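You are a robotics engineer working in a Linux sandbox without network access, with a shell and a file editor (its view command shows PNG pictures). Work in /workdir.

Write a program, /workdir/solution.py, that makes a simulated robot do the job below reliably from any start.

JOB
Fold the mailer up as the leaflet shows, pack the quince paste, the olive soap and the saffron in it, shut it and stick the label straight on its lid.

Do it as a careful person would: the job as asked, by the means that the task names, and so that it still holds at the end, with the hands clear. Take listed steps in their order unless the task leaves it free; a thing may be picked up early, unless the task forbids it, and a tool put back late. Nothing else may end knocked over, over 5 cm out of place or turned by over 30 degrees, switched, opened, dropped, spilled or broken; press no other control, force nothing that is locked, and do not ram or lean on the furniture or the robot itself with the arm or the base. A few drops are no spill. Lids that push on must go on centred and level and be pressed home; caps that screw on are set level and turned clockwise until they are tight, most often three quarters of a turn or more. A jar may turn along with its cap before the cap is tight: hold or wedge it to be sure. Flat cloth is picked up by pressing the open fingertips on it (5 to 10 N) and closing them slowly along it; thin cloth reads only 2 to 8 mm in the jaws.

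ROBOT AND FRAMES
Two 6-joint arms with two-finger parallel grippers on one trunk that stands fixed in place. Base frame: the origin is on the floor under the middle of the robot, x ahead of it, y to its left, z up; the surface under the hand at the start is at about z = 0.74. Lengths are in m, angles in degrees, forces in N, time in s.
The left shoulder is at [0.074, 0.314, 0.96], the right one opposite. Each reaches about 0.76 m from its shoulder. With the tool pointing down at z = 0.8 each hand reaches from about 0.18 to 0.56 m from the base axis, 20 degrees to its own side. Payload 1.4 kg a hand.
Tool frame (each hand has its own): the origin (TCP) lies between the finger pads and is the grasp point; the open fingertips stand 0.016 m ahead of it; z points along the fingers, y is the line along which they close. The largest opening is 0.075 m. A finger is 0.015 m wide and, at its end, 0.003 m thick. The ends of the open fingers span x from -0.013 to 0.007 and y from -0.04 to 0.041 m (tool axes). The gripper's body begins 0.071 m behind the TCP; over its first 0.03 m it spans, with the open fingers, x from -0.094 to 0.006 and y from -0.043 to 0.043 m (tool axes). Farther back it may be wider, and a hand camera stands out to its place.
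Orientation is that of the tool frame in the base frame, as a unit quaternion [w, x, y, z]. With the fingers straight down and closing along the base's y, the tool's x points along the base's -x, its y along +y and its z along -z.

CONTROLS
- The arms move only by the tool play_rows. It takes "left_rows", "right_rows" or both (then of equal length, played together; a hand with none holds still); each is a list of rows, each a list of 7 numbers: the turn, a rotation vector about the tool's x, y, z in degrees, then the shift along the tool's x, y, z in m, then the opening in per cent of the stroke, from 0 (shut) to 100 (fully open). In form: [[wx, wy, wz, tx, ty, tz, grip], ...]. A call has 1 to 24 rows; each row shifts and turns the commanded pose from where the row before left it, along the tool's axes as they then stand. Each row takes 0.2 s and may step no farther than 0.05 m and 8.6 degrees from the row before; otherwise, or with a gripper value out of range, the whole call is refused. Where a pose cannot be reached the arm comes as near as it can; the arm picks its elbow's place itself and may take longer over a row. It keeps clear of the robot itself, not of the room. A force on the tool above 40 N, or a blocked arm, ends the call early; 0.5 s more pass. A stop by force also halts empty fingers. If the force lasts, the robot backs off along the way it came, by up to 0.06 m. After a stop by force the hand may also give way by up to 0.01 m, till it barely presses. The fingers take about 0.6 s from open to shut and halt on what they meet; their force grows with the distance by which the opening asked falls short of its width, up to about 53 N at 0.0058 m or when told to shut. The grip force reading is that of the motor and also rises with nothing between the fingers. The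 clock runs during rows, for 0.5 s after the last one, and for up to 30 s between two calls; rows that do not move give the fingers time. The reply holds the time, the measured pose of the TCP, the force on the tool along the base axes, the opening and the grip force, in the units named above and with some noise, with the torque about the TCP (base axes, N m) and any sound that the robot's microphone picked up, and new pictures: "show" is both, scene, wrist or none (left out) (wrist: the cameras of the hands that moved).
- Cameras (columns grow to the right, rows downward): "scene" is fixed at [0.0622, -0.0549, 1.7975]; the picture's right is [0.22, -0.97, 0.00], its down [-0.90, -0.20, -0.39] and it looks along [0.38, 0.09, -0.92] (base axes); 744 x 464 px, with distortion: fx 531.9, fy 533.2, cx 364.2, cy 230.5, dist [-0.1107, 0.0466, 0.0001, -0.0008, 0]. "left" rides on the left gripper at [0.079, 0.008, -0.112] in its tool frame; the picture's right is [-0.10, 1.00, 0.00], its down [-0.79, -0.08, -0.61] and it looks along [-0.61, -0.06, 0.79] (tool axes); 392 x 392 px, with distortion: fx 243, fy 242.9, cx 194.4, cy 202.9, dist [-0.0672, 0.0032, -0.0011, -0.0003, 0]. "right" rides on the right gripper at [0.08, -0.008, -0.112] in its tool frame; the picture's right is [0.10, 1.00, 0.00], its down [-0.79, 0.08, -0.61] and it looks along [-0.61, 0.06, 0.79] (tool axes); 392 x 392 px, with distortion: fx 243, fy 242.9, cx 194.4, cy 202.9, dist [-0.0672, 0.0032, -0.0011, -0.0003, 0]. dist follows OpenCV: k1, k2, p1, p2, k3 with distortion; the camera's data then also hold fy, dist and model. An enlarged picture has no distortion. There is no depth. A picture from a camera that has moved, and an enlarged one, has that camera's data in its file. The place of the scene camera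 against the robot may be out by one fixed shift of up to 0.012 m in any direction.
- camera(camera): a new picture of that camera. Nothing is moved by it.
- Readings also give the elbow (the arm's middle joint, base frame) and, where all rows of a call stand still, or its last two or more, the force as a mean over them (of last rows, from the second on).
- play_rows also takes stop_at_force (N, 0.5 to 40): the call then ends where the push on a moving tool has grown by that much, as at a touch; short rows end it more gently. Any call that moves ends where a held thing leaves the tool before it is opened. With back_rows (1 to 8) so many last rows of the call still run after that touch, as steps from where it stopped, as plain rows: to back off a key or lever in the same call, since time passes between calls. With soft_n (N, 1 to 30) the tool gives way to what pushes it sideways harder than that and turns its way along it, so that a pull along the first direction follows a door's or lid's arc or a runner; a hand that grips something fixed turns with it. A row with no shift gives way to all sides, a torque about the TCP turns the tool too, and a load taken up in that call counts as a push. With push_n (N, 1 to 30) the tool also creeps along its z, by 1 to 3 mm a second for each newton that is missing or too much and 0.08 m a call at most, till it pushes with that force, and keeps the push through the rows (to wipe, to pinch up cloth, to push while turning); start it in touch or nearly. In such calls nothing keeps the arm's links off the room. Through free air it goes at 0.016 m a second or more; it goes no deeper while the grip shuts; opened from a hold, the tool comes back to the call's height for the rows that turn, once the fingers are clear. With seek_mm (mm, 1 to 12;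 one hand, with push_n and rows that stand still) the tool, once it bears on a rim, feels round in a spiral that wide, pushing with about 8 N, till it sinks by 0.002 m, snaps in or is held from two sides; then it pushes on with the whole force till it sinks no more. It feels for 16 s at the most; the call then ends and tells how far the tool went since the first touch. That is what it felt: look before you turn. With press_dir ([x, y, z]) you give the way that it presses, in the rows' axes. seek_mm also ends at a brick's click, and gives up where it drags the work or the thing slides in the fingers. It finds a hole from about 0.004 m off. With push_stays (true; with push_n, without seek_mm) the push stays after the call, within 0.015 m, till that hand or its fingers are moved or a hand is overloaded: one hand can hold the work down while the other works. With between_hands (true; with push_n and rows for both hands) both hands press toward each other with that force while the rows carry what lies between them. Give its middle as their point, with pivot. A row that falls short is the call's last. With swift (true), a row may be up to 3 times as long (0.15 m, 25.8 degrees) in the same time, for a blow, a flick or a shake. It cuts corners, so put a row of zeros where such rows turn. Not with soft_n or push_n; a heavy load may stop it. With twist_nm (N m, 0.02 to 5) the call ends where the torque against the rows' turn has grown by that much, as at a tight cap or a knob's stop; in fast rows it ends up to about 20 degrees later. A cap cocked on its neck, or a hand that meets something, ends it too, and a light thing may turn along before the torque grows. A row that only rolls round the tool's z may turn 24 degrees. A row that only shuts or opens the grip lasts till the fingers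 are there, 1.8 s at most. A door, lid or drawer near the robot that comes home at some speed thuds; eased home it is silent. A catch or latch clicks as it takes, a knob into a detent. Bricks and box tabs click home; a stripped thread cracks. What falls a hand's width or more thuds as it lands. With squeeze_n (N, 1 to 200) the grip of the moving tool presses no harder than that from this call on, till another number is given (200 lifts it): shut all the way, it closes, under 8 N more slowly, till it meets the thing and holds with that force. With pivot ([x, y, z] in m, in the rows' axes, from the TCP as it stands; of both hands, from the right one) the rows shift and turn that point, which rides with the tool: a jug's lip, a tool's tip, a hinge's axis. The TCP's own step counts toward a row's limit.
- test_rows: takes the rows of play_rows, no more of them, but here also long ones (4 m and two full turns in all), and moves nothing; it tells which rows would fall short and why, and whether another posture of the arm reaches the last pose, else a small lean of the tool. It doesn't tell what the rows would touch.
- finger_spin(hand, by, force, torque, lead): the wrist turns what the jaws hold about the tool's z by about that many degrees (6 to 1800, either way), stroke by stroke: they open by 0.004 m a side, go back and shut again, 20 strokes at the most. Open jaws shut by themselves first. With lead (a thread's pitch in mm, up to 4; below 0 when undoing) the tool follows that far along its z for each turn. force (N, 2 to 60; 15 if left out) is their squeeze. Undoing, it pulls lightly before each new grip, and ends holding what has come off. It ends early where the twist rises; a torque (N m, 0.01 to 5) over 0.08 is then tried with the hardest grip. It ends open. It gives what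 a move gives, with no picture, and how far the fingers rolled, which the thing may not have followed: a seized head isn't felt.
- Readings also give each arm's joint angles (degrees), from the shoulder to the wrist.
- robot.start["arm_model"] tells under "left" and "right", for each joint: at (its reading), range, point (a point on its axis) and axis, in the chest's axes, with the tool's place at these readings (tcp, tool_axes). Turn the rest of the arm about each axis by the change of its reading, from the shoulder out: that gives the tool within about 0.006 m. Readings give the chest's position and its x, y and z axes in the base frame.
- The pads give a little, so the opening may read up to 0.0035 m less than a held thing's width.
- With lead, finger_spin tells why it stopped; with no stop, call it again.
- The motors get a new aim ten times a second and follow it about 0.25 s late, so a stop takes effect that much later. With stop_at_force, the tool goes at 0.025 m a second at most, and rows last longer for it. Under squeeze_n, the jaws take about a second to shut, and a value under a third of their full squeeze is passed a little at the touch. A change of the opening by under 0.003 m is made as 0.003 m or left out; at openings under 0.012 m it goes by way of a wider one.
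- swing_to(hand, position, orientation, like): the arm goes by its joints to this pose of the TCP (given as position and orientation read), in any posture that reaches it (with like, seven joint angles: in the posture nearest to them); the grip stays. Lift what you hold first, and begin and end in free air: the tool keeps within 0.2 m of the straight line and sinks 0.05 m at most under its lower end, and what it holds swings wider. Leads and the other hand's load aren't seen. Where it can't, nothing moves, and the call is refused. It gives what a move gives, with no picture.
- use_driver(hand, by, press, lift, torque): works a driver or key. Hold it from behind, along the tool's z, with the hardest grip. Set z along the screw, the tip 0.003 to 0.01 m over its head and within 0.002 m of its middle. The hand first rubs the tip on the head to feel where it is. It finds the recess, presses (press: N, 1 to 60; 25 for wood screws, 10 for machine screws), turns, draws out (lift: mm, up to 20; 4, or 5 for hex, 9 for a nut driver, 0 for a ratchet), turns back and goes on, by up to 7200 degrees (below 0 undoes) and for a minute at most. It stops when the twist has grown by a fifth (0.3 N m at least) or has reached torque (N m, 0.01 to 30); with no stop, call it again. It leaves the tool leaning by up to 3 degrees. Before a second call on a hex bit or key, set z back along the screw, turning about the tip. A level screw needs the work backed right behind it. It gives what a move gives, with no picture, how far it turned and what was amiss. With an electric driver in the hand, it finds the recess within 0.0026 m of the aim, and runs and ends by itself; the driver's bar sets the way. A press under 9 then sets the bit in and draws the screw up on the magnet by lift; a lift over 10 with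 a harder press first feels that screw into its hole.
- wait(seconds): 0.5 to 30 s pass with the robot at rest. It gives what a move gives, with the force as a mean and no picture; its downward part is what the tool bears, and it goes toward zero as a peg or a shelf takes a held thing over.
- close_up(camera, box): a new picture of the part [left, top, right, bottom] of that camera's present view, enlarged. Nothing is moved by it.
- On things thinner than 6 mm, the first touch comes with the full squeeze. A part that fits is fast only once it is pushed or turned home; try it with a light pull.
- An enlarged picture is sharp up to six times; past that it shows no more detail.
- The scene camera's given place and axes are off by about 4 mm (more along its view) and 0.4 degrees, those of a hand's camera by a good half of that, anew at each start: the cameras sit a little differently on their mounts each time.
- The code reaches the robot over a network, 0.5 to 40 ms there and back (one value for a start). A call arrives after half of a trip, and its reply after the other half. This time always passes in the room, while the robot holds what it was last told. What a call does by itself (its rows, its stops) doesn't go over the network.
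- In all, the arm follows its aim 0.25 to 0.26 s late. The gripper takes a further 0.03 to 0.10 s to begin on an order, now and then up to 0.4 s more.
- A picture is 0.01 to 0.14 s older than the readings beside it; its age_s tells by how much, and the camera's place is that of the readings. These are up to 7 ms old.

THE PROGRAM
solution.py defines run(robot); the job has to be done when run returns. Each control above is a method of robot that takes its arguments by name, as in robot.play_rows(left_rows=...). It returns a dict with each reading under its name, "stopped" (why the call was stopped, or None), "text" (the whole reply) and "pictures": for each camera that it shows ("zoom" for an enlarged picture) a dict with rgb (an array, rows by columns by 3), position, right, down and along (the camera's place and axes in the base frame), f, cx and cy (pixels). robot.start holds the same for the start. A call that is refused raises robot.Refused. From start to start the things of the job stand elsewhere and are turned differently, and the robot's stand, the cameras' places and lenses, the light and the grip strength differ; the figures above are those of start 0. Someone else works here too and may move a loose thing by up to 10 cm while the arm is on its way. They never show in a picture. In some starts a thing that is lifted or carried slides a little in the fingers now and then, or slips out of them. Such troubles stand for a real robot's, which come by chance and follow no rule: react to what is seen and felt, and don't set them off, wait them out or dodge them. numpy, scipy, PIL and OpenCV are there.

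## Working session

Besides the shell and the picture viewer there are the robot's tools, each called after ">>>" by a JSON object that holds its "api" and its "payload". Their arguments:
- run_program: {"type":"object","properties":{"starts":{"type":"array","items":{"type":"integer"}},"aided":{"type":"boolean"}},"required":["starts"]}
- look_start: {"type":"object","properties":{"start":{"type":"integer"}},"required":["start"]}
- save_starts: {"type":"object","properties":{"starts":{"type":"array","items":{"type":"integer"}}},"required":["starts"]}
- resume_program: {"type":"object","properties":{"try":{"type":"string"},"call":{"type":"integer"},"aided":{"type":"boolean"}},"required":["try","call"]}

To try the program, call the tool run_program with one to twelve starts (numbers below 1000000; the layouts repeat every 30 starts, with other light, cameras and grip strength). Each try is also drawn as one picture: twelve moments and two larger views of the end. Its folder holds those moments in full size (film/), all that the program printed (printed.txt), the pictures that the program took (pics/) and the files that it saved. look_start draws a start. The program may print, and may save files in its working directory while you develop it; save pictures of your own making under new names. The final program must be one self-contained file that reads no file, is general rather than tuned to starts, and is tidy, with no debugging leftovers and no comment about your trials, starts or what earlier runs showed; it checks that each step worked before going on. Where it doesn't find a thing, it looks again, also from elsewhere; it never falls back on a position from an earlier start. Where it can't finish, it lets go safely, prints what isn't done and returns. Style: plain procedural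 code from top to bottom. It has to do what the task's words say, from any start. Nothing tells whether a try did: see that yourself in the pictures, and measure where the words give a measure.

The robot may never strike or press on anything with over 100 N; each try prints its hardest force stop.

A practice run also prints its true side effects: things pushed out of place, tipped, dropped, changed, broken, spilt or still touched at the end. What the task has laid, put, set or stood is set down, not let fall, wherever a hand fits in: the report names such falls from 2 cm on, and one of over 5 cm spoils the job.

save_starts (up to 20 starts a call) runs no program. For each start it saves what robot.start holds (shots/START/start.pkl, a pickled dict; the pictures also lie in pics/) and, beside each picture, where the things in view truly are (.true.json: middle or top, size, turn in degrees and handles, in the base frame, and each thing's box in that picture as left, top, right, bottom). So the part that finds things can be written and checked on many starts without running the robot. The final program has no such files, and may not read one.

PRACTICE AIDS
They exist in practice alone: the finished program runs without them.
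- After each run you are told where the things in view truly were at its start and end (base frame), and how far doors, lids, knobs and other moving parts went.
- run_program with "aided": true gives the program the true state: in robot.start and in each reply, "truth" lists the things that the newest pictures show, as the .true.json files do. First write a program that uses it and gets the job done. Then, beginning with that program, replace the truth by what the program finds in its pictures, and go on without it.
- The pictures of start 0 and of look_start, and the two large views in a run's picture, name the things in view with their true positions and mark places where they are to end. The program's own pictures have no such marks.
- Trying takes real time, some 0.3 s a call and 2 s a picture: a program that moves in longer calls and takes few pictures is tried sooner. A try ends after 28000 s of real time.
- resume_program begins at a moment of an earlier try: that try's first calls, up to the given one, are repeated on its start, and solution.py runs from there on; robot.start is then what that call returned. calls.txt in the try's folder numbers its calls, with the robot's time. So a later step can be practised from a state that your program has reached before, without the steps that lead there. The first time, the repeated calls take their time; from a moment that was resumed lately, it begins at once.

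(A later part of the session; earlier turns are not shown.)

>>> {"api": "run_program", "payload": {"starts": [330,331,332,333,334,335,336,337,338,339,340,341], "aided": false}}

```text
start 330: the program ran to its end; ended at 1103 s after 1099 calls; force stops 0; side effects: none; picture: runs/133_start330/film.png
truly, at the start (base frame, m): mailer middle [0.369, 0.075, 0.741], turned -60.0 degrees; quince paste middle [0.47, 0.502, 0.749], turned 112.0 degrees; mailer inside top [0.372, 0.077, 0.743], turned -60.0 degrees; olive soap middle [0.623, 0.391, 0.749], turned -141.0 degrees; saffron middle [0.456, -0.208, 0.748], turned 3.0 degrees; label middle [0.535, -0.246, 0.815], turned -104.0 degrees; mailer left outer wall middle [0.306, 0.184, 0.741], turned to -0.0 degrees (shut 90.0, open 0.0); mailer left back ear middle [0.386, 0.216, 0.741], turned to 0.0 degrees (shut 90.0, open 0.0); mailer left wall top middle [0.288, 0.215, 0.741], turned to 0.0 degrees (shut 90.0, open 0.0); mailer left inner wall middle [0.271, 0.246, 0.741], turned to 0.0 degrees (shut 90.0, open 0.0); mailer left front ear middle [0.238, 0.131, 0.741], turned to -0.0 degrees (shut 90.0, open 0.0); mailer left lid wing middle [0.465, 0.252, 0.741], turned to 0.0 degrees (shut 90.0, open 0.0); mailer back wall middle [0.444, 0.118, 0.741], turned to -0.0 degrees (shut 90.0, open 0.0); mailer front wall middle [0.294, 0.032, 0.741], turned to 0.0 degrees (shut 90.0, open 0.0); mailer lid middle [0.518, 0.16, 0.741], turned to -0.0 degrees (shut 90.0, open 0.0); mailer right back ear middle [0.499, 0.018, 0.741], turned to 0.0 degrees (shut 90.0, open 0.0)
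truly, at the end (base frame, m): mailer middle [0.415, 0.096, 0.741], turned -87.0 degrees; label middle [0.417, 0.074, 0.806], turned -88.0 degrees; mailer left wall top middle [0.41, 0.186, 0.807], turned to 80.5 degrees (shut 90.0, open 0.0); mailer left front ear middle [0.38, 0.184, 0.773], turned to 89.5 degrees (shut 90.0, open 0.0); mailer left outer wall middle [0.41, 0.189, 0.774], turned to 89.6 degrees (shut 90.0, open 0.0); mailer left inner wall middle [0.411, 0.182, 0.776], turned to 98.8 degrees (shut 90.0, open 0.0); mailer left lid wing middle [0.412, 0.174, 0.781], turned to 99.2 degrees (shut 90.0, open 0.0)
truly, parts that move: mailer left outer wall turns from 90 (shut) to 0 (open) degrees: -0 at the start, -0 to 90.4 on the way, 89.6 at the end; mailer left back ear turns from 90 (shut) to 0 (open) degrees: 0 at the start, -70.7 to 158.2 on the way, 89.5 at the end; mailer left wall top turns from 90 (shut) to 0 (open) degrees: 0 at the start, 0 to 99 on the way, 80.5 at the end; mailer left inner wall turns from 90 (shut) to 0 (open) degrees: 0 at the start, 0 to 110.7 on the way, 98.8 at the end; mailer left front ear turns from 90 (shut) to 0 (open) degrees: -0 at the start, -72.2 to 146.1 on the way, 89.5 at the end; mailer left lid wing turns from 90 (shut) to 0 (open) degrees: 0 at the start, -0.1 to 172 on the way, 99.2 at the end; mailer back wall turns from 90 (shut) to 0 (open) degrees: -0 at the start, -0.1 to 158.9 on the way, 91 at the end; mailer front wall turns from 90 (shut) to 0 (open) degrees: 0 at the start, 0 to 159.4 on the way, 89.3 at the end
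The mailer is folded, packed, shut and labelled.

start 331: the program ran to its end; ended at 1144 s after 1120 calls; force stops 0; side effects: none; picture: runs/133_start331/film.png
truly, at the start (base frame, m): mailer middle [0.395, 0.126, 0.741], turned -77.0 degrees; quince paste middle [0.307, 0.435, 0.749], turned 76.0 degrees; mailer inside top [0.399, 0.127, 0.743], turned -77.0 degrees; olive soap middle [0.461, 0.445, 0.749], turned 165.0 degrees; saffron middle [0.417, -0.29, 0.748], turned 39.0 degrees; label middle [0.525, -0.192, 0.815], turned -91.0 degrees; mailer right front ear middle [0.339, -0.004, 0.741], turned to -0.0 degrees (shut 90.0, open 0.0); mailer left front ear middle [0.286, 0.217, 0.741], turned to -0.0 degrees (shut 90.0, open 0.0); mailer left outer wall middle [0.366, 0.249, 0.741], turned to -0.0 degrees (shut 90.0, open 0.0); mailer left wall top middle [0.358, 0.283, 0.741], turned to 0.0 degrees (shut 90.0, open 0.0); mailer front wall middle [0.311, 0.106, 0.741], turned to 0.0 degrees (shut 90.0, open 0.0); mailer left inner wall middle [0.349, 0.318, 0.741], turned to 0.0 degrees (shut 90.0, open 0.0); mailer right outer wall middle [0.424, 0.003, 0.741], turned to -0.0 degrees (shut 90.0, open 0.0); mailer right wall top middle [0.433, -0.031, 0.741], turned to 0.0 degrees (shut 90.0, open 0.0); mailer right inner wall middle [0.441, -0.066, 0.741], turned to 0.0 degrees (shut 90.0, open 0.0); mailer left back ear middle [0.452, 0.256, 0.741], turned to 0.0 degrees (shut 90.0, open 0.0)
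truly, at the end (base frame, m): mailer middle [0.422, 0.107, 0.741], turned -90.0 degrees; label middle [0.419, 0.083, 0.806], turned -91.0 degrees; mailer left wall top middle [0.421, 0.197, 0.807], turned to 80.7 degrees (shut 90.0, open 0.0); mailer left front ear middle [0.391, 0.197, 0.773], turned to 89.5 degrees (shut 90.0, open 0.0); mailer left outer wall middle [0.421, 0.2, 0.774], turned to 89.6 degrees (shut 90.0, open 0.0); mailer left inner wall middle [0.421, 0.193, 0.776], turned to 98.6 degrees (shut 90.0, open 0.0); mailer left lid wing middle [0.423, 0.185, 0.781], turned to 99.3 degrees (shut 90.0, open 0.0)
truly, parts that move: mailer right front ear turns from 90 (shut) to 0 (open) degrees: -0 at the start, -68.9 to 144.3 on the way, 89.5 at the end; mailer left front ear turns from 90 (shut) to 0 (open) degrees: -0 at the start, -68.9 to 145.7 on the way, 89.5 at the end; mailer left outer wall turns from 90 (shut) to 0 (open) degrees: -0 at the start, -0 to 90.4 on the way, 89.6 at the end; mailer left wall top turns from 90 (shut) to 0 (open) degrees: 0 at the start, 0 to 99.1 on the way, 80.7 at the end; mailer front wall turns from 90 (shut) to 0 (open) degrees: 0 at the start, 0 to 158.5 on the way, 89.4 at the end; mailer left inner wall turns from 90 (shut) to 0 (open) degrees: 0 at the start, 0 to 110.4 on the way, 98.6 at the end; mailer right outer wall turns from 90 (shut) to 0 (open) degrees: -0 at the start, -0 to 90.4 on the way, 89.6 at the end; mailer right wall top turns from 90 (shut) to 0 (open) degrees: 0 at the start, 0 to 98.8 on the way, 80.6 at the end
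The mailer is folded, packed, shut and labelled.

start 332: the program ran to its end; ended at 1124 s after 1113 calls; force stops 0; side effects: none; picture: runs/133_start332/film.png
truly, at the start (base frame, m): mailer middle [0.399, 0.12, 0.741], turned -80.0 degrees; quince paste middle [0.583, 0.336, 0.749], turned 77.0 degrees; mailer inside top [0.403, 0.12, 0.743], turned -80.0 degrees; olive soap middle [0.395, 0.443, 0.749], turned 170.0 degrees; saffron middle [0.289, -0.078, 0.748], turned 166.0 degrees; label middle [0.568, -0.28, 0.815], turned -63.0 degrees; mailer right front ear middle [0.336, -0.008, 0.741], turned to -0.0 degrees (shut 90.0, open 0.0); mailer front wall middle [0.314, 0.104, 0.741], turned to 0.0 degrees (shut 90.0, open 0.0); mailer right outer wall middle [0.422, -0.004, 0.741], turned to -0.0 degrees (shut 90.0, open 0.0); mailer right wall top middle [0.428, -0.04, 0.741], turned to 0.0 degrees (shut 90.0, open 0.0); mailer right inner wall middle [0.435, -0.074, 0.741], turned to 0.0 degrees (shut 90.0, open 0.0); mailer right back ear middle [0.503, 0.023, 0.741], turned to 0.0 degrees (shut 90.0, open 0.0); mailer left front ear middle [0.295, 0.216, 0.741], turned to -0.0 degrees (shut 90.0, open 0.0); mailer left inner wall middle [0.363, 0.314, 0.741], turned to 0.0 degrees (shut 90.0, open 0.0); mailer back wall middle [0.484, 0.135, 0.741], turned to -0.0 degrees (shut 90.0, open 0.0); mailer left wall top middle [0.37, 0.279, 0.741], turned to 0.0 degrees (shut 90.0, open 0.0)
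truly, at the end (base frame, m): mailer middle [0.426, 0.112, 0.741], turned -89.0 degrees; label middle [0.428, 0.09, 0.806], turned -89.0 degrees; mailer left wall top middle [0.426, 0.202, 0.807], turned to 81.5 degrees (shut 90.0, open 0.0); mailer left front ear middle [0.395, 0.201, 0.773], turned to 89.5 degrees (shut 90.0, open 0.0); mailer left outer wall middle [0.425, 0.205, 0.774], turned to 89.6 degrees (shut 90.0, open 0.0); mailer left inner wall middle [0.426, 0.198, 0.776], turned to 97.8 degrees (shut 90.0, open 0.0); mailer left lid wing middle [0.427, 0.19, 0.781], turned to 99.2 degrees (shut 90.0, open 0.0)
truly, parts that move: mailer right front ear turns from 90 (shut) to 0 (open) degrees: -0 at the start, -30 to 144 on the way, 89.5 at the end; mailer front wall turns from 90 (shut) to 0 (open) degrees: 0 at the start, 0 to 147.7 on the way, 89.4 at the end; mailer right outer wall turns from 90 (shut) to 0 (open) degrees: -0 at the start, -0 to 90.4 on the way, 89.6 at the end; mailer right wall top turns from 90 (shut) to 0 (open) degrees: 0 at the start, 0 to 99.1 on the way, 81.6 at the end; mailer right inner wall turns from 90 (shut) to 0 (open) degrees: 0 at the start, 0 to 105.6 on the way, 97.7 at the end; mailer right back ear turns from 90 (shut) to 0 (open) degrees: 0 at the start, -69.6 to 156.4 on the way, 89.5 at the end; mailer left front ear turns from 90 (shut) to 0 (open) degrees: -0 at the start, -30 to 145.7 on the way, 89.5 at the end; mailer left inner wall turns from 90 (shut) to 0 (open) degrees: 0 at the start, 0 to 111.2 on the way, 97.8 at the end
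The mailer is folded, packed, shut and labelled.

start 333: the program ran to its end; ended at 1191 s after 1124 calls; force stops 0; side effects: none; picture: runs/133_start333/film.png
truly, at the start (base frame, m): mailer middle [0.426, 0.11, 0.741], turned -88.0 degrees; quince paste middle [0.649, 0.284, 0.749], turned 179.0 degrees; mailer inside top [0.43, 0.11, 0.743], turned -88.0 degrees; olive soap middle [0.444, 0.503, 0.749], turned 53.0 degrees; saffron middle [0.397, -0.258, 0.748], turned 33.0 degrees; label middle [0.534, -0.229, 0.815], turned -91.0 degrees; mailer right front ear middle [0.345, -0.007, 0.741], turned to -0.0 degrees (shut 90.0, open 0.0); mailer front wall middle [0.34, 0.106, 0.741], turned to -0.0 degrees (shut 90.0, open 0.0); mailer right outer wall middle [0.431, -0.016, 0.741], turned to -0.0 degrees (shut 90.0, open 0.0); mailer right wall top middle [0.432, -0.052, 0.741], turned to 0.0 degrees (shut 90.0, open 0.0); mailer right inner wall middle [0.434, -0.087, 0.741], turned to 0.0 degrees (shut 90.0, open 0.0); mailer left front ear middle [0.337, 0.22, 0.741], turned to -0.0 degrees (shut 90.0, open 0.0); mailer left outer wall middle [0.421, 0.236, 0.741], turned to -0.0 degrees (shut 90.0, open 0.0); mailer left wall top middle [0.42, 0.271, 0.741], turned to 0.0 degrees (shut 90.0, open 0.0); mailer right back ear middle [0.515, -0.001, 0.741], turned to 0.0 degrees (shut 90.0, open 0.0); mailer left inner wall middle [0.418, 0.307, 0.741], turned to 0.0 degrees (shut 90.0, open 0.0)
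truly, at the end (base frame, m): mailer middle [0.417, 0.098, 0.741], turned -89.0 degrees; label middle [0.419, 0.075, 0.806], turned -89.0 degrees; mailer left wall top middle [0.415, 0.189, 0.807], turned to 80.4 degrees (shut 90.0, open 0.0); mailer left outer wall middle [0.415, 0.192, 0.774], turned to 89.6 degrees (shut 90.0, open 0.0); mailer left inner wall middle [0.415, 0.185, 0.776], turned to 98.9 degrees (shut 90.0, open 0.0); mailer left lid wing middle [0.417, 0.176, 0.781], turned to 99.7 degrees (shut 90.0, open 0.0)
truly, parts that move: mailer right front ear turns from 90 (shut) to 0 (open) degrees: -0 at the start, -70.4 to 145.8 on the way, 89.5 at the end; mailer front wall turns from 90 (shut) to 0 (open) degrees: -0 at the start, -0 to 158.9 on the way, 89.3 at the end; mailer right outer wall turns from 90 (shut) to 0 (open) degrees: -0 at the start, -0 to 90.4 on the way, 89.6 at the end; mailer right wall top turns from 90 (shut) to 0 (open) degrees: 0 at the start, 0 to 99.2 on the way, 80.9 at the end; mailer right inner wall turns from 90 (shut) to 0 (open) degrees: 0 at the start, 0 to 110.2 on the way, 98.4 at the end; mailer left front ear turns from 90 (shut) to 0 (open) degrees: -0 at the start, -70.4 to 144.3 on the way, 89.5 at the end; mailer left outer wall turns from 90 (shut) to 0 (open) degrees: -0 at the start, -0.5 to 90.4 on the way, 89.6 at the end; mailer left wall top turns from 90 (shut) to 0 (open) degrees: 0 at the start, 0 to 99 on the way, 80.4 at the end
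The mailer is folded, packed, shut and labelled.

start 334: the program ran to its end; ended at 1084 s after 1070 calls; force stops 0; side effects: none; picture: runs/133_start334/film.png
truly, at the start (base frame, m): mailer middle [0.353, 0.155, 0.741], turned -87.0 degrees; quince paste middle [0.457, 0.592, 0.749], turned 134.0 degrees; mailer inside top [0.357, 0.155, 0.743], turned -87.0 degrees; olive soap middle [0.686, 0.49, 0.749], turned -177.0 degrees; saffron middle [0.422, -0.214, 0.748], turned -7.0 degrees; label middle [0.507, -0.228, 0.815], turned -84.0 degrees; mailer right front ear middle [0.275, 0.036, 0.741], turned to -0.0 degrees (shut 90.0, open 0.0); mailer right wall top middle [0.362, -0.007, 0.741], turned to 0.0 degrees (shut 90.0, open 0.0); mailer right inner wall middle [0.365, -0.042, 0.741], turned to 0.0 degrees (shut 90.0, open 0.0); mailer right outer wall middle [0.36, 0.029, 0.741], turned to -0.0 degrees (shut 90.0, open 0.0); mailer left front ear middle [0.261, 0.264, 0.741], turned to -0.0 degrees (shut 90.0, open 0.0); mailer left outer wall middle [0.345, 0.281, 0.741], turned to -0.0 degrees (shut 90.0, open 0.0); mailer front wall middle [0.267, 0.15, 0.741], turned to -0.0 degrees (shut 90.0, open 0.0); mailer left wall top middle [0.343, 0.317, 0.741], turned to 0.0 degrees (shut 90.0, open 0.0); mailer right back ear middle [0.445, 0.047, 0.741], turned to 0.0 degrees (shut 90.0, open 0.0); mailer left inner wall middle [0.341, 0.352, 0.741], turned to 0.0 degrees (shut 90.0, open 0.0)
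truly, at the end (base frame, m): mailer middle [0.414, 0.104, 0.741], turned -89.0 degrees; label middle [0.416, 0.085, 0.806], turned -89.0 degrees; mailer left wall top middle [0.412, 0.194, 0.807], turned to 81.0 degrees (shut 90.0, open 0.0); mailer left front ear middle [0.381, 0.194, 0.773], turned to 89.5 degrees (shut 90.0, open 0.0); mailer left outer wall middle [0.412, 0.198, 0.774], turned to 89.6 degrees (shut 90.0, open 0.0); mailer left inner wall middle [0.412, 0.191, 0.776], turned to 98.3 degrees (shut 90.0, open 0.0); mailer left lid wing middle [0.414, 0.182, 0.781], turned to 99.5 degrees (shut 90.0, open 0.0)
truly, parts that move: mailer right front ear turns from 90 (shut) to 0 (open) degrees: -0 at the start, -30.2 to 141.7 on the way, 89.5 at the end; mailer right wall top turns from 90 (shut) to 0 (open) degrees: 0 at the start, 0 to 99.1 on the way, 80.6 at the end; mailer right inner wall turns from 90 (shut) to 0 (open) degrees: 0 at the start, 0 to 99 on the way, 98.7 at the end; mailer right outer wall turns from 90 (shut) to 0 (open) degrees: -0 at the start, -0 to 90.4 on the way, 89.6 at the end; mailer left front ear turns from 90 (shut) to 0 (open) degrees: -0 at the start, -30.2 to 144.2 on the way, 89.5 at the end; mailer left outer wall turns from 90 (shut) to 0 (open) degrees: -0 at the start, -0 to 90.4 on the way, 89.6 at the end; mailer front wall turns from 90 (shut) to 0 (open) degrees: -0 at the start, -0 to 147.8 on the way, 89.3 at the end; mailer left wall top turns from 90 (shut) to 0 (open) degrees: 0 at the start, 0 to 98.9 on the way, 81 at the end
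The mailer is folded, packed, shut and labelled.

start 335: the program ran to its end; ended at 1213 s after 1179 calls; force stops 0; side effects: none; picture: runs/133_start335/film.png
truly, at the start (base frame, m): mailer middle [0.451, 0.13, 0.741], turned -75.0 degrees; quince paste middle [0.45, 0.397, 0.749], turned -35.0 degrees; mailer inside top [0.454, 0.131, 0.743], turned -75.0 degrees; olive soap middle [0.307, 0.335, 0.749], turned 73.0 degrees; saffron middle [0.47, -0.226, 0.748], turned 127.0 degrees; label middle [0.622, -0.203, 0.815], turned -125.0 degrees; mailer left front ear middle [0.339, 0.218, 0.741], turned to -0.0 degrees (shut 90.0, open 0.0); mailer left outer wall middle [0.418, 0.252, 0.741], turned to -0.0 degrees (shut 90.0, open 0.0); mailer left wall top middle [0.409, 0.287, 0.741], turned to 0.0 degrees (shut 90.0, open 0.0); mailer left inner wall middle [0.4, 0.321, 0.741], turned to 0.0 degrees (shut 90.0, open 0.0); mailer front wall middle [0.367, 0.108, 0.741], turned to 0.0 degrees (shut 90.0, open 0.0); mailer left back ear middle [0.503, 0.262, 0.741], turned to 0.0 degrees (shut 90.0, open 0.0); mailer back wall middle [0.534, 0.153, 0.741], turned to -0.0 degrees (shut 90.0, open 0.0); mailer right front ear middle [0.398, -0.001, 0.741], turned to -0.0 degrees (shut 90.0, open 0.0); mailer left lid wing middle [0.589, 0.277, 0.741], turned to 0.0 degrees (shut 90.0, open 0.0); mailer right outer wall middle [0.483, 0.009, 0.741], turned to -0.0 degrees (shut 90.0, open 0.0)
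truly, at the end (base frame, m): mailer middle [0.406, 0.105, 0.741], turned -90.0 degrees; label middle [0.41, 0.084, 0.806], turned -90.0 degrees; mailer left wall top middle [0.406, 0.195, 0.807], turned to 80.1 degrees (shut 90.0, open 0.0); mailer left front ear middle [0.376, 0.195, 0.773], turned to 89.5 degrees (shut 90.0, open 0.0); mailer left outer wall middle [0.406, 0.199, 0.774], turned to 89.7 degrees (shut 90.0, open 0.0); mailer left inner wall middle [0.406, 0.192, 0.776], turned to 99.2 degrees (shut 90.0, open 0.0); mailer left lid wing middle [0.408, 0.183, 0.781], turned to 99.3 degrees (shut 90.0, open 0.0)
truly, parts that move: mailer left front ear turns from 90 (shut) to 0 (open) degrees: -0 at the start, -70.2 to 143.3 on the way, 89.5 at the end; mailer left outer wall turns from 90 (shut) to 0 (open) degrees: -0 at the start, -0 to 90.4 on the way, 89.7 at the end; mailer left wall top turns from 90 (shut) to 0 (open) degrees: 0 at the start, 0 to 98.8 on the way, 80.1 at the end; mailer left inner wall turns from 90 (shut) to 0 (open) degrees: 0 at the start, 0 to 105.2 on the way, 99.2 at the end; mailer front wall turns from 90 (shut) to 0 (open) degrees: 0 at the start, 0 to 158.8 on the way, 89.3 at the end; mailer left back ear turns from 90 (shut) to 0 (open) degrees: 0 at the start, -71.1 to 165.6 on the way, 89.5 at the end; mailer back wall turns from 90 (shut) to 0 (open) degrees: -0 at the start, -0 to 159 on the way, 91 at the end; mailer right front ear turns from 90 (shut) to 0 (open) degrees: -0 at the start, -70.2 to 146.8 on the way, 89.5 at the end
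The mailer is folded, packed, shut and labelled.

start 336: the program ran to its end; ended at 1087 s after 1084 calls; force stops 0; side effects: none; picture: runs/133_start336/film.png
truly, at the start (base frame, m): mailer middle [0.375, 0.099, 0.741], turned -94.0 degrees; quince paste middle [0.376, 0.475, 0.749], turned 48.0 degrees; mailer inside top [0.379, 0.099, 0.743], turned -94.0 degrees; olive soap middle [0.537, 0.481, 0.749], turned 96.0 degrees; saffron middle [0.35, -0.19, 0.748], turned 175.0 degrees; label middle [0.565, -0.252, 0.815], turned -50.0 degrees; mailer right inner wall middle [0.36, -0.098, 0.741], turned to 0.0 degrees (shut 90.0, open 0.0); mailer right wall top middle [0.363, -0.062, 0.741], turned to 0.0 degrees (shut 90.0, open 0.0); mailer right outer wall middle [0.366, -0.027, 0.741], turned to -0.0 degrees (shut 90.0, open 0.0); mailer right front ear middle [0.282, -0.008, 0.741], turned to -0.0 degrees (shut 90.0, open 0.0); mailer right back ear middle [0.451, -0.021, 0.741], turned to 0.0 degrees (shut 90.0, open 0.0); mailer left front ear middle [0.298, 0.219, 0.741], turned to -0.0 degrees (shut 90.0, open 0.0); mailer left outer wall middle [0.384, 0.225, 0.741], turned to -0.0 degrees (shut 90.0, open 0.0); mailer left wall top middle [0.387, 0.26, 0.741], turned to 0.0 degrees (shut 90.0, open 0.0); mailer front wall middle [0.289, 0.105, 0.741], turned to 0.0 degrees (shut 90.0, open 0.0); mailer left inner wall middle [0.389, 0.296, 0.741], turned to 0.0 degrees (shut 90.0, open 0.0)
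truly, at the end (base frame, m): mailer middle [0.422, 0.104, 0.741], turned -87.0 degrees; label middle [0.425, 0.082, 0.806], turned -88.0 degrees; mailer left wall top middle [0.418, 0.194, 0.807], turned to 80.4 degrees (shut 90.0, open 0.0); mailer left front ear middle [0.387, 0.193, 0.773], turned to 89.5 degrees (shut 90.0, open 0.0); mailer left outer wall middle [0.418, 0.198, 0.774], turned to 89.6 degrees (shut 90.0, open 0.0); mailer left inner wall middle [0.418, 0.19, 0.776], turned to 98.9 degrees (shut 90.0, open 0.0); mailer left lid wing middle [0.42, 0.182, 0.781], turned to 99.3 degrees (shut 90.0, open 0.0)
truly, parts that move: mailer right inner wall turns from 90 (shut) to 0 (open) degrees: 0 at the start, 0 to 107.1 on the way, 98.5 at the end; mailer right wall top turns from 90 (shut) to 0 (open) degrees: 0 at the start, 0 to 99.2 on the way, 80.8 at the end; mailer right outer wall turns from 90 (shut) to 0 (open) degrees: -0 at the start, -0 to 90.4 on the way, 89.6 at the end; mailer right front ear turns from 90 (shut) to 0 (open) degrees: -0 at the start, -39.6 to 144.3 on the way, 89.5 at the end; mailer right back ear turns from 90 (shut) to 0 (open) degrees: 0 at the start, -75 to 155.2 on the way, 89.5 at the end; mailer left front ear turns from 90 (shut) to 0 (open) degrees: -0 at the start, -39.6 to 144.8 on the way, 89.5 at the end; mailer left outer wall turns from 90 (shut) to 0 (open) degrees: -0 at the start, -0 to 90.4 on the way, 89.6 at the end; mailer left wall top turns from 90 (shut) to 0 (open) degrees: 0 at the start, 0 to 99.2 on the way, 80.4 at the end
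The mailer is folded, packed, shut and labelled.

start 337: the program ran to its end; ended at 1129 s after 1127 calls; force stops 0; side effects: none; picture: runs/133_start337/film.png
truly, at the start (base frame, m): mailer middle [0.353, 0.085, 0.741], turned -142.0 degrees; quince paste middle [0.298, 0.398, 0.749], turned 37.0 degrees; mailer inside top [0.355, 0.082, 0.743], turned -142.0 degrees; olive soap middle [0.278, 0.495, 0.749], turned 162.0 degrees; saffron middle [0.318, -0.183, 0.748], turned 162.0 degrees; label middle [0.498, -0.23, 0.815], turned -95.0 degrees; mailer right outer wall middle [0.253, 0.008, 0.741], turned to -0.0 degrees (shut 90.0, open 0.0); mailer right back ear middle [0.314, -0.052, 0.741], turned to 0.0 degrees (shut 90.0, open 0.0); mailer right wall top middle [0.225, -0.013, 0.741], turned to 0.0 degrees (shut 90.0, open 0.0); mailer left front ear middle [0.391, 0.222, 0.741], turned to -0.0 degrees (shut 90.0, open 0.0); mailer right inner wall middle [0.197, -0.035, 0.741], turned to 0.0 degrees (shut 90.0, open 0.0); mailer front wall middle [0.3, 0.154, 0.741], turned to 0.0 degrees (shut 90.0, open 0.0); mailer right front ear middle [0.211, 0.083, 0.741], turned to -0.0 degrees (shut 90.0, open 0.0); mailer left outer wall middle [0.453, 0.162, 0.741], turned to -0.0 degrees (shut 90.0, open 0.0); mailer right lid wing middle [0.373, -0.115, 0.741], turned to 0.0 degrees (shut 90.0, open 0.0); mailer left wall top middle [0.481, 0.184, 0.741], turned to 0.0 degrees (shut 90.0, open 0.0)
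truly, at the end (base frame, m): mailer middle [0.405, 0.111, 0.741], turned -89.0 degrees; label middle [0.405, 0.092, 0.806], turned -89.0 degrees; mailer left wall top middle [0.404, 0.201, 0.807], turned to 80.8 degrees (shut 90.0, open 0.0); mailer left front ear middle [0.373, 0.2, 0.773], turned to 89.5 degrees (shut 90.0, open 0.0); mailer left outer wall middle [0.404, 0.204, 0.774], turned to 89.6 degrees (shut 90.0, open 0.0); mailer left inner wall middle [0.404, 0.197, 0.776], turned to 98.5 degrees (shut 90.0, open 0.0); mailer left lid wing middle [0.405, 0.189, 0.781], turned to 99.0 degrees (shut 90.0, open 0.0)
truly, parts that move: mailer right outer wall turns from 90 (shut) to 0 (open) degrees: -0 at the start, -0 to 90.4 on the way, 89.6 at the end; mailer right back ear turns from 90 (shut) to 0 (open) degrees: 0 at the start, -70.4 to 156.2 on the way, 89.5 at the end; mailer right wall top turns from 90 (shut) to 0 (open) degrees: 0 at the start, 0 to 99.3 on the way, 80.5 at the end; mailer left front ear turns from 90 (shut) to 0 (open) degrees: -0 at the start, -70.8 to 145.4 on the way, 89.5 at the end; mailer right inner wall turns from 90 (shut) to 0 (open) degrees: 0 at the start, 0 to 98.9 on the way, 98.7 at the end; mailer front wall turns from 90 (shut) to 0 (open) degrees: 0 at the start, 0 to 159 on the way, 89.3 at the end; mailer right front ear turns from 90 (shut) to 0 (open) degrees: -0 at the start, -70.8 to 142.6 on the way, 89.5 at the end; mailer left outer wall turns from 90 (shut) to 0 (open) degrees: -0 at the start, -0 to 90.4 on the way, 89.6 at the end
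The mailer is folded, packed, shut and labelled.

start 338: the program ran to its end; ended at 1187 s after 1186 calls; force stops 0; side effects: none; picture: runs/133_start338/film.png
truly, at the start (base frame, m): mailer middle [0.426, 0.04, 0.741], turned -146.0 degrees; quince paste middle [0.486, 0.388, 0.749], turned -111.0 degrees; mailer inside top [0.428, 0.036, 0.743], turned -146.0 degrees; olive soap middle [0.394, 0.235, 0.749], turned -50.0 degrees; saffron middle [0.458, -0.374, 0.748], turned 71.0 degrees; label middle [0.528, -0.358, 0.815], turned -87.0 degrees; mailer front wall middle [0.378, 0.111, 0.741], turned to 0.0 degrees (shut 90.0, open 0.0); mailer right front ear middle [0.284, 0.047, 0.741], turned to -0.0 degrees (shut 90.0, open 0.0); mailer right back ear middle [0.378, -0.094, 0.741], turned to 0.0 degrees (shut 90.0, open 0.0); mailer right inner wall middle [0.262, -0.07, 0.741], turned to 0.0 degrees (shut 90.0, open 0.0); mailer right wall top middle [0.291, -0.05, 0.741], turned to 0.0 degrees (shut 90.0, open 0.0); mailer right outer wall middle [0.321, -0.03, 0.741], turned to -0.0 degrees (shut 90.0, open 0.0); mailer right lid wing middle [0.433, -0.162, 0.741], turned to 0.0 degrees (shut 90.0, open 0.0); mailer left front ear middle [0.473, 0.174, 0.741], turned to -0.0 degrees (shut 90.0, open 0.0); mailer back wall middle [0.474, -0.032, 0.741], turned to -0.0 degrees (shut 90.0, open 0.0); mailer lid middle [0.521, -0.103, 0.741], turned to -0.0 degrees (shut 90.0, open 0.0)
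truly, at the end (base frame, m): mailer middle [0.412, 0.116, 0.741], turned -91.0 degrees; label middle [0.409, 0.092, 0.806], turned -91.0 degrees; mailer left wall top middle [0.413, 0.206, 0.807], turned to 80.4 degrees (shut 90.0, open 0.0); mailer left front ear middle [0.383, 0.206, 0.773], turned to 89.5 degrees (shut 90.0, open 0.0); mailer left outer wall middle [0.413, 0.209, 0.774], turned to 89.6 degrees (shut 90.0, open 0.0); mailer left inner wall middle [0.413, 0.202, 0.776], turned to 98.8 degrees (shut 90.0, open 0.0); mailer left lid wing middle [0.415, 0.194, 0.781], turned to 99.6 degrees (shut 90.0, open 0.0); label feeder middle [0.568, -0.355, 0.777], turned -87.0 degrees
truly, parts that move: mailer front wall turns from 90 (shut) to 0 (open) degrees: 0 at the start, -0.1 to 147.2 on the way, 89.3 at the end; mailer right front ear turns from 90 (shut) to 0 (open) degrees: -0 at the start, -27.9 to 142 on the way, 89.5 at the end; mailer right back ear turns from 90 (shut) to 0 (open) degrees: 0 at the start, -74.2 to 163.4 on the way, 89.5 at the end; mailer right inner wall turns from 90 (shut) to 0 (open) degrees: 0 at the start, 0 to 105.3 on the way, 98.5 at the end; mailer right wall top turns from 90 (shut) to 0 (open) degrees: 0 at the start, 0 to 99.2 on the way, 80.7 at the end; mailer right outer wall turns from 90 (shut) to 0 (open) degrees: -0 at the start, -0 to 90.4 on the way, 89.6 at the end; mailer right lid wing turns from 90 (shut) to 0 (open) degrees: 0 at the start, -1.5 to 172 on the way, 99.2 at the end; mailer left front ear turns from 90 (shut) to 0 (open) degrees: -0 at the start, -27.9 to 144.8 on the way, 89.5 at the end
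The mailer is folded, packed, shut and labelled.

start 339: the program ran to its end; ended at 1158 s after 1119 calls; force stops 0; side effects: none; picture: runs/133_start339/film.png
truly, at the start (base frame, m): mailer middle [0.316, 0.094, 0.741], turned -98.0 degrees; quince paste middle [0.295, 0.392, 0.749], turned 115.0 degrees; mailer inside top [0.32, 0.093, 0.743], turned -98.0 degrees; olive soap middle [0.528, 0.373, 0.749], turned -94.0 degrees; saffron middle [0.366, -0.194, 0.748], turned 154.0 degrees; label middle [0.496, -0.203, 0.815], turned -109.0 degrees; mailer right wall top middle [0.295, -0.067, 0.741], turned to 0.0 degrees (shut 90.0, open 0.0); mailer left outer wall middle [0.333, 0.219, 0.741], turned to -0.0 degrees (shut 90.0, open 0.0); mailer left wall top middle [0.338, 0.254, 0.741], turned to 0.0 degrees (shut 90.0, open 0.0); mailer right outer wall middle [0.3, -0.031, 0.741], turned to -0.0 degrees (shut 90.0, open 0.0); mailer right inner wall middle [0.29, -0.102, 0.741], turned to 0.0 degrees (shut 90.0, open 0.0); mailer left inner wall middle [0.342, 0.289, 0.741], turned to 0.0 degrees (shut 90.0, open 0.0); mailer left front ear middle [0.247, 0.218, 0.741], turned to -0.0 degrees (shut 90.0, open 0.0); mailer right front ear middle [0.217, -0.008, 0.741], turned to -0.0 degrees (shut 90.0, open 0.0); mailer left back ear middle [0.416, 0.195, 0.741], turned to 0.0 degrees (shut 90.0, open 0.0); mailer right back ear middle [0.386, -0.03, 0.741], turned to 0.0 degrees (shut 90.0, open 0.0)
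truly, at the end (base frame, m): mailer middle [0.413, 0.095, 0.741], turned -89.0 degrees; label middle [0.414, 0.072, 0.806], turned -89.0 degrees; mailer left wall top middle [0.412, 0.185, 0.807], turned to 82.4 degrees (shut 90.0, open 0.0); mailer left front ear middle [0.382, 0.184, 0.773], turned to 89.5 degrees (shut 90.0, open 0.0); mailer left outer wall middle [0.412, 0.188, 0.774], turned to 89.6 degrees (shut 90.0, open 0.0); mailer left inner wall middle [0.412, 0.181, 0.775], turned to 96.9 degrees (shut 90.0, open 0.0); mailer left lid wing middle [0.414, 0.173, 0.781], turned to 99.4 degrees (shut 90.0, open 0.0)
truly, parts that move: mailer right wall top turns from 90 (shut) to 0 (open) degrees: 0 at the start, 0 to 98.9 on the way, 80.5 at the end; mailer left outer wall turns from 90 (shut) to 0 (open) degrees: -0 at the start, -0 to 90.4 on the way, 89.6 at the end; mailer left wall top turns from 90 (shut) to 0 (open) degrees: 0 at the start, 0 to 99.2 on the way, 82.4 at the end; mailer right outer wall turns from 90 (shut) to 0 (open) degrees: -0 at the start, -0 to 90.4 on the way, 89.6 at the end; mailer right inner wall turns from 90 (shut) to 0 (open) degrees: 0 at the start, 0 to 110.1 on the way, 98.8 at the end; mailer left inner wall turns from 90 (shut) to 0 (open) degrees: 0 at the start, 0 to 110.6 on the way, 96.9 at the end; mailer left front ear turns from 90 (shut) to 0 (open) degrees: -0 at the start, -29.6 to 144.9 on the way, 89.5 at the end; mailer right front ear turns from 90 (shut) to 0 (open) degrees: -0 at the start, -29.6 to 142.3 on the way, 89.5 at the end
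The mailer is folded, packed, shut and labelled.

start 340: the program ran to its end; ended at 1058 s after 1029 calls; force stops 0; side effects: none; picture: runs/133_start340/film.png
truly, at the start (base frame, m): mailer middle [0.517, 0.128, 0.741], turned 13.0 degrees; quince paste middle [0.433, 0.536, 0.749], turned 103.0 degrees; mailer inside top [0.516, 0.132, 0.743], turned 13.0 degrees; olive soap middle [0.586, 0.528, 0.749], turned -175.0 degrees; saffron middle [0.407, -0.254, 0.748], turned -112.0 degrees; label middle [0.505, -0.18, 0.815], turned -90.0 degrees; mailer left lid wing middle [0.376, 0.272, 0.741], turned to 0.0 degrees (shut 90.0, open 0.0); mailer left back ear middle [0.387, 0.186, 0.741], turned to 0.0 degrees (shut 90.0, open 0.0); mailer left inner wall middle [0.325, 0.085, 0.741], turned to 0.0 degrees (shut 90.0, open 0.0); mailer left wall top middle [0.359, 0.092, 0.741], turned to 0.0 degrees (shut 90.0, open 0.0); mailer left front ear middle [0.425, 0.02, 0.741], turned to -0.0 degrees (shut 90.0, open 0.0); mailer left outer wall middle [0.394, 0.1, 0.741], turned to -0.0 degrees (shut 90.0, open 0.0); mailer lid middle [0.479, 0.295, 0.741], turned to -0.0 degrees (shut 90.0, open 0.0); mailer back wall middle [0.498, 0.212, 0.741], turned to -0.0 degrees (shut 90.0, open 0.0); mailer tuck flap middle [0.462, 0.374, 0.741], turned to -0.0 degrees (shut 90.0, open 0.0); mailer front wall middle [0.536, 0.044, 0.741], turned to 0.0 degrees (shut 90.0, open 0.0)
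truly, at the end (base frame, m): mailer middle [0.407, 0.107, 0.741], turned -88.0 degrees; label middle [0.409, 0.085, 0.806], turned -87.0 degrees; mailer left wall top middle [0.404, 0.197, 0.807], turned to 81.4 degrees (shut 90.0, open 0.0); mailer left front ear middle [0.373, 0.196, 0.773], turned to 89.5 degrees (shut 90.0, open 0.0); mailer left outer wall middle [0.404, 0.2, 0.774], turned to 89.6 degrees (shut 90.0, open 0.0); mailer left inner wall middle [0.404, 0.193, 0.776], turned to 97.9 degrees (shut 90.0, open 0.0); mailer left lid wing middle [0.406, 0.185, 0.781], turned to 99.5 degrees (shut 90.0, open 0.0)
truly, parts that move: mailer left lid wing turns from 90 (shut) to 0 (open) degrees: 0 at the start, -0.2 to 172 on the way, 99.5 at the end; mailer left back ear turns from 90 (shut) to 0 (open) degrees: 0 at the start, -71.5 to 166 on the way, 89.5 at the end; mailer left inner wall turns from 90 (shut) to 0 (open) degrees: 0 at the start, 0 to 104.9 on the way, 97.9 at the end; mailer left wall top turns from 90 (shut) to 0 (open) degrees: 0 at the start, 0 to 98.3 on the way, 81.4 at the end; mailer left front ear turns from 90 (shut) to 0 (open) degrees: -0 at the start, -70.5 to 146.4 on the way, 89.5 at the end; mailer left outer wall turns from 90 (shut) to 0 (open) degrees: -0 at the start, -0 to 90.4 on the way, 89.6 at the end; mailer lid turns from 90 (shut) to 0 (open) degrees: -0 at the start, -31.4 to 91.5 on the way, 91.5 at the end; mailer back wall turns from 90 (shut) to 0 (open) degrees: -0 at the start, -0 to 159.1 on the way, 91 at the end
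The mailer is folded, packed, shut and labelled.

start 341: the program ran to its end; ended at 1206 s after 1168 calls; force stops 0; side effects: none; picture: runs/133_start341/film.png
truly, at the start (base frame, m): mailer middle [0.425, 0.13, 0.741], turned 136.0 degrees; quince paste middle [0.517, 0.443, 0.749], turned 110.0 degrees; mailer inside top [0.422, 0.127, 0.743], turned 136.0 degrees; olive soap middle [0.339, 0.369, 0.749], turned -62.0 degrees; saffron middle [0.426, -0.283, 0.748], turned 112.0 degrees; label middle [0.59, -0.222, 0.815], turned -112.0 degrees; mailer right outer wall middle [0.334, 0.217, 0.741], turned to -0.0 degrees (shut 90.0, open 0.0); mailer right wall top middle [0.308, 0.242, 0.741], turned to 0.0 degrees (shut 90.0, open 0.0); mailer right front ear middle [0.401, 0.27, 0.741], turned to -0.0 degrees (shut 90.0, open 0.0); mailer right inner wall middle [0.282, 0.266, 0.741], turned to 0.0 degrees (shut 90.0, open 0.0); mailer right back ear middle [0.284, 0.147, 0.741], turned to 0.0 degrees (shut 90.0, open 0.0); mailer front wall middle [0.484, 0.192, 0.741], turned to 0.0 degrees (shut 90.0, open 0.0); mailer back wall middle [0.364, 0.067, 0.741], turned to -0.0 degrees (shut 90.0, open 0.0); mailer right lid wing middle [0.229, 0.08, 0.741], turned to -0.0 degrees (shut 90.0, open 0.0); mailer lid middle [0.306, 0.006, 0.741], turned to -0.0 degrees (shut 90.0, open 0.0); mailer left front ear middle [0.566, 0.112, 0.741], turned to -0.0 degrees (shut 90.0, open 0.0)
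truly, at the end (base frame, m): label middle [0.406, 0.083, 0.806], turned -87.0 degrees; mailer left wall top middle [0.396, 0.195, 0.807], turned to 80.5 degrees (shut 90.0, open 0.0); mailer left outer wall middle [0.396, 0.199, 0.774], turned to 89.6 degrees (shut 90.0, open 0.0); mailer left inner wall middle [0.397, 0.192, 0.776], turned to 98.8 degrees (shut 90.0, open 0.0); mailer left lid wing middle [0.398, 0.184, 0.781], turned to 98.9 degrees (shut 90.0, open 0.0)
truly, parts that move: mailer right outer wall turns from 90 (shut) to 0 (open) degrees: -0 at the start, -0 to 90.4 on the way, 89.6 at the end; mailer right wall top turns from 90 (shut) to 0 (open) degrees: 0 at the start, 0 to 98.9 on the way, 83.2 at the end; mailer right front ear turns from 90 (shut) to 0 (open) degrees: -0 at the start, -58.4 to 142.2 on the way, 89.5 at the end; mailer right inner wall turns from 90 (shut) to 0 (open) degrees: 0 at the start, 0 to 110.5 on the way, 96.1 at the end; mailer right back ear turns from 90 (shut) to 0 (open) degrees: 0 at the start, -71.9 to 156.6 on the way, 89.5 at the end; mailer front wall turns from 90 (shut) to 0 (open) degrees: 0 at the start, 0 to 155.5 on the way, 89.4 at the end; mailer back wall turns from 90 (shut) to 0 (open) degrees: -0 at the start, -0 to 159.2 on the way, 91 at the end; mailer right lid wing turns from 90 (shut) to 0 (open) degrees: -0 at the start, -1.5 to 172 on the way, 95.5 at the end
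The mailer is folded, packed, shut and labelled.
```

```bash
cd /workdir && md5sum solution.py && for d in runs/133_start*; do echo "== $d: $(cat $d/printed.txt | tr '\n' '|')"; done; ls runs/133_start330 runs/133_start330/film; cat dev2/sheet.py; python3 dev2/sheet.py '133_*' /tmp/x.png 9
```

```text
97a473930a191ee05797bee976076b93  solution.py
== runs/133_start330: The mailer is folded, packed, shut and labelled.|
== runs/133_start331: The mailer is folded, packed, shut and labelled.|
== runs/133_start332: The mailer is folded, packed, shut and labelled.|
== runs/133_start333: The mailer is folded, packed, shut and labelled.|
== runs/133_start334: The mailer is folded, packed, shut and labelled.|
== runs/133_start335: The mailer is folded, packed, shut and labelled.|
== runs/133_start336: The mailer is folded, packed, shut and labelled.|
== runs/133_start337: The mailer is folded, packed, shut and labelled.|
== runs/133_start338: The mailer is folded, packed, shut and labelled.|
== runs/133_start339: The mailer is folded, packed, shut and labelled.|
== runs/133_start340: The mailer is folded, packed, shut and labelled.|
== runs/133_start341: The mailer is folded, packed, shut and labelled.|
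runs/133_start330:
calls.txt
film
film.png
pics
printed.txt
solution.py

runs/133_start330/film:
00_0s.png
01_37s.png
02_82s.png
03_127s.png
04_182s.png
05_255s.png
06_399s.png
07_552s.png
08_682s.png
09_801s.png
10_987s.png
11_1103s.png
"""python3 dev2/sheet.py 'NNN_*' out.png : packed view + final view of each run"""
import sys,glob,os,re
from PIL import Image, ImageDraw
runs=sorted(glob.glob('/workdir/runs/'+sys.argv[1]))
W,H=320,200
sheet=Image.new('RGB',(W*4,H*((len(runs)+1)//2)))
for k,r in enumerate(runs):
    pics=sorted(glob.glob(r+'/pics/*_zoom.png'),key=lambda p:int(os.path.basename(p).split('_')[0]))
    n=[int(os.path.basename(p).split('_')[0]) for p in pics]
    back=int(sys.argv[3]) if len(sys.argv)>3 else 11
    for j,p in enumerate((pics[-back],pics[-1])):
        im=Image.open(p).convert('RGB').resize((W,H),Image.LANCZOS)
        ImageDraw.Draw(im).text((3,3),os.path.basename(r)[4:]+' '+os.path.basename(p),fill=(255,255,0))
        sheet.paste(im,((k%2*2+j)*W,k//2*H))
sheet.save(sys.argv[2])
```

View /tmp/x.png

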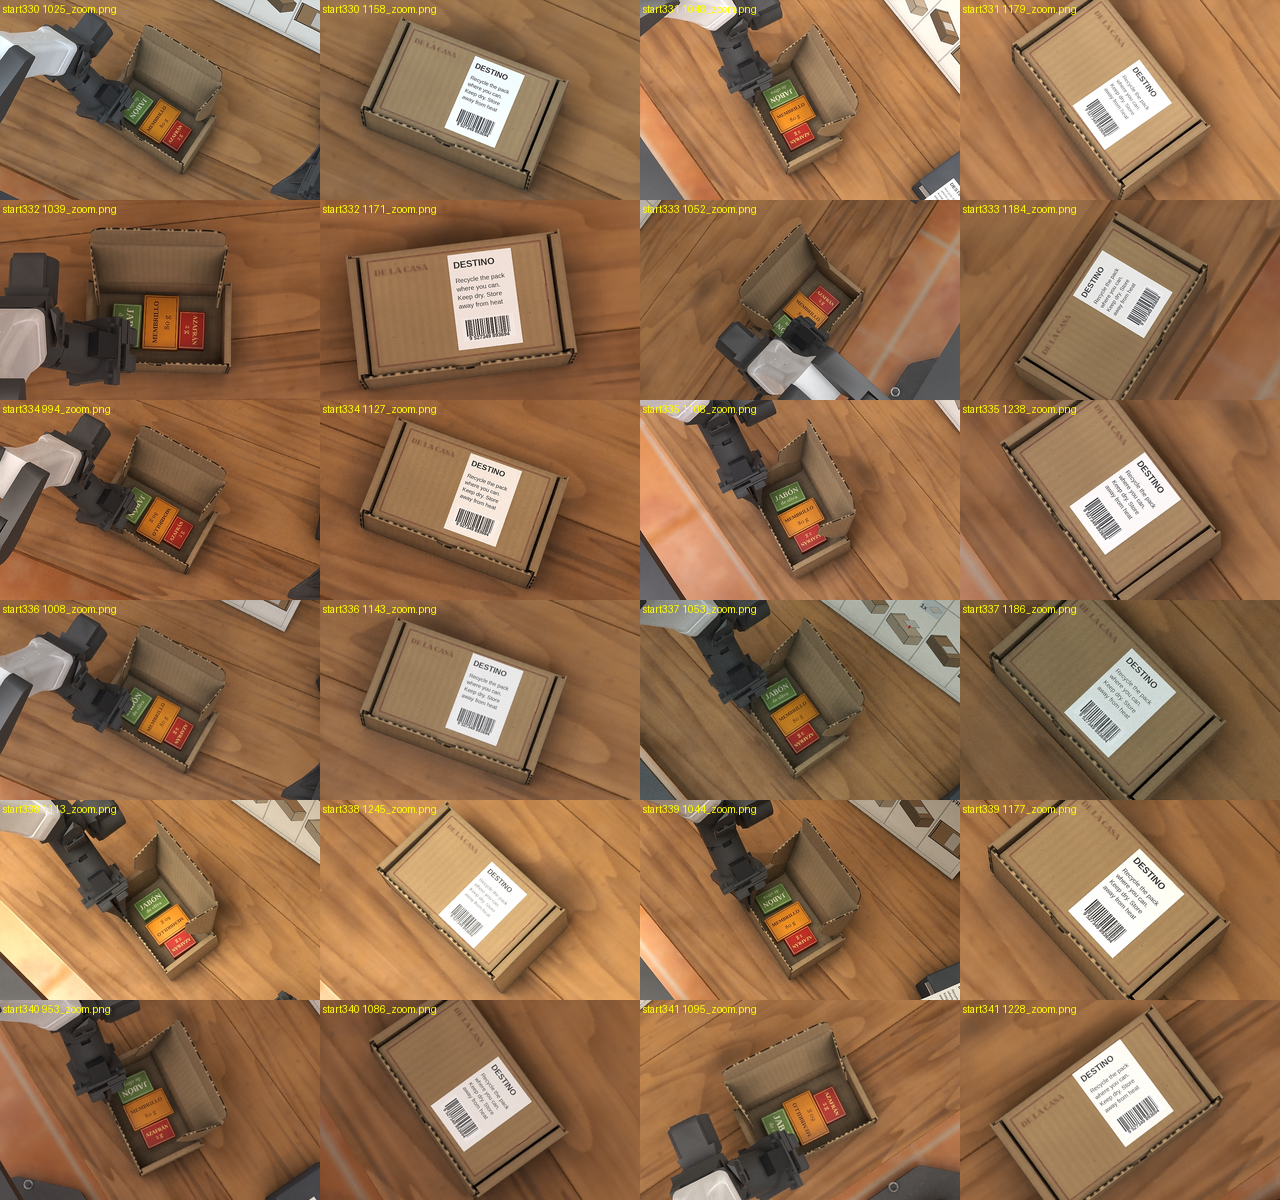

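```bash
cd /workdir && head -5 runs/133_start330/calls.txt | cut -c1-250; echo; for d in runs/133_start*; do echo "$d: same file $(cmp -s $d/solution.py solution.py && echo yes || echo NO); hits $(grep -ciE 'thud|held thing|slip|block|stopp|crack' $d/calls.txt)"; done; grep -iE 'thud|held thing|slip|block|stopp|crack' runs/133_start*/calls.txt | cut -c1-260 | head -30; echo; for d in runs/133_start*; do echo "$d: carton grips (squeeze 7): $(grep -cE "squeeze_n.{0,3}7\b" $d/calls.txt)"; done
```

```text
1 0.1 s test_rows
2 2.6 s play_rows
3 2.6 s close_up
4 3.0 s close_up
5 3.1 s test_rows

runs/133_start330: same file yes; hits 0
runs/133_start331: same file yes; hits 0
runs/133_start332: same file yes; hits 0
runs/133_start333: same file yes; hits 0
runs/133_start334: same file yes; hits 0
runs/133_start335: same file yes; hits 0
runs/133_start336: same file yes; hits 0
runs/133_start337: same file yes; hits 0
runs/133_start338: same file yes; hits 0
runs/133_start339: same file yes; hits 0
runs/133_start340: same file yes; hits 0
runs/133_start341: same file yes; hits 0

runs/133_start330: carton grips (squeeze 7): 0
runs/133_start331: carton grips (squeeze 7): 0
runs/133_start332: carton grips (squeeze 7): 0
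runs/133_start333: carton grips (squeeze 7): 0
runs/133_start334: carton grips (squeeze 7): 0
runs/133_start335: carton grips (squeeze 7): 0
runs/133_start336: carton grips (squeeze 7): 0
runs/133_start337: carton grips (squeeze 7): 0
runs/133_start338: carton grips (squeeze 7): 0
runs/133_start339: carton grips (squeeze 7): 0
runs/133_start340: carton grips (squeeze 7): 0
runs/133_start341: carton grips (squeeze 7): 0
```

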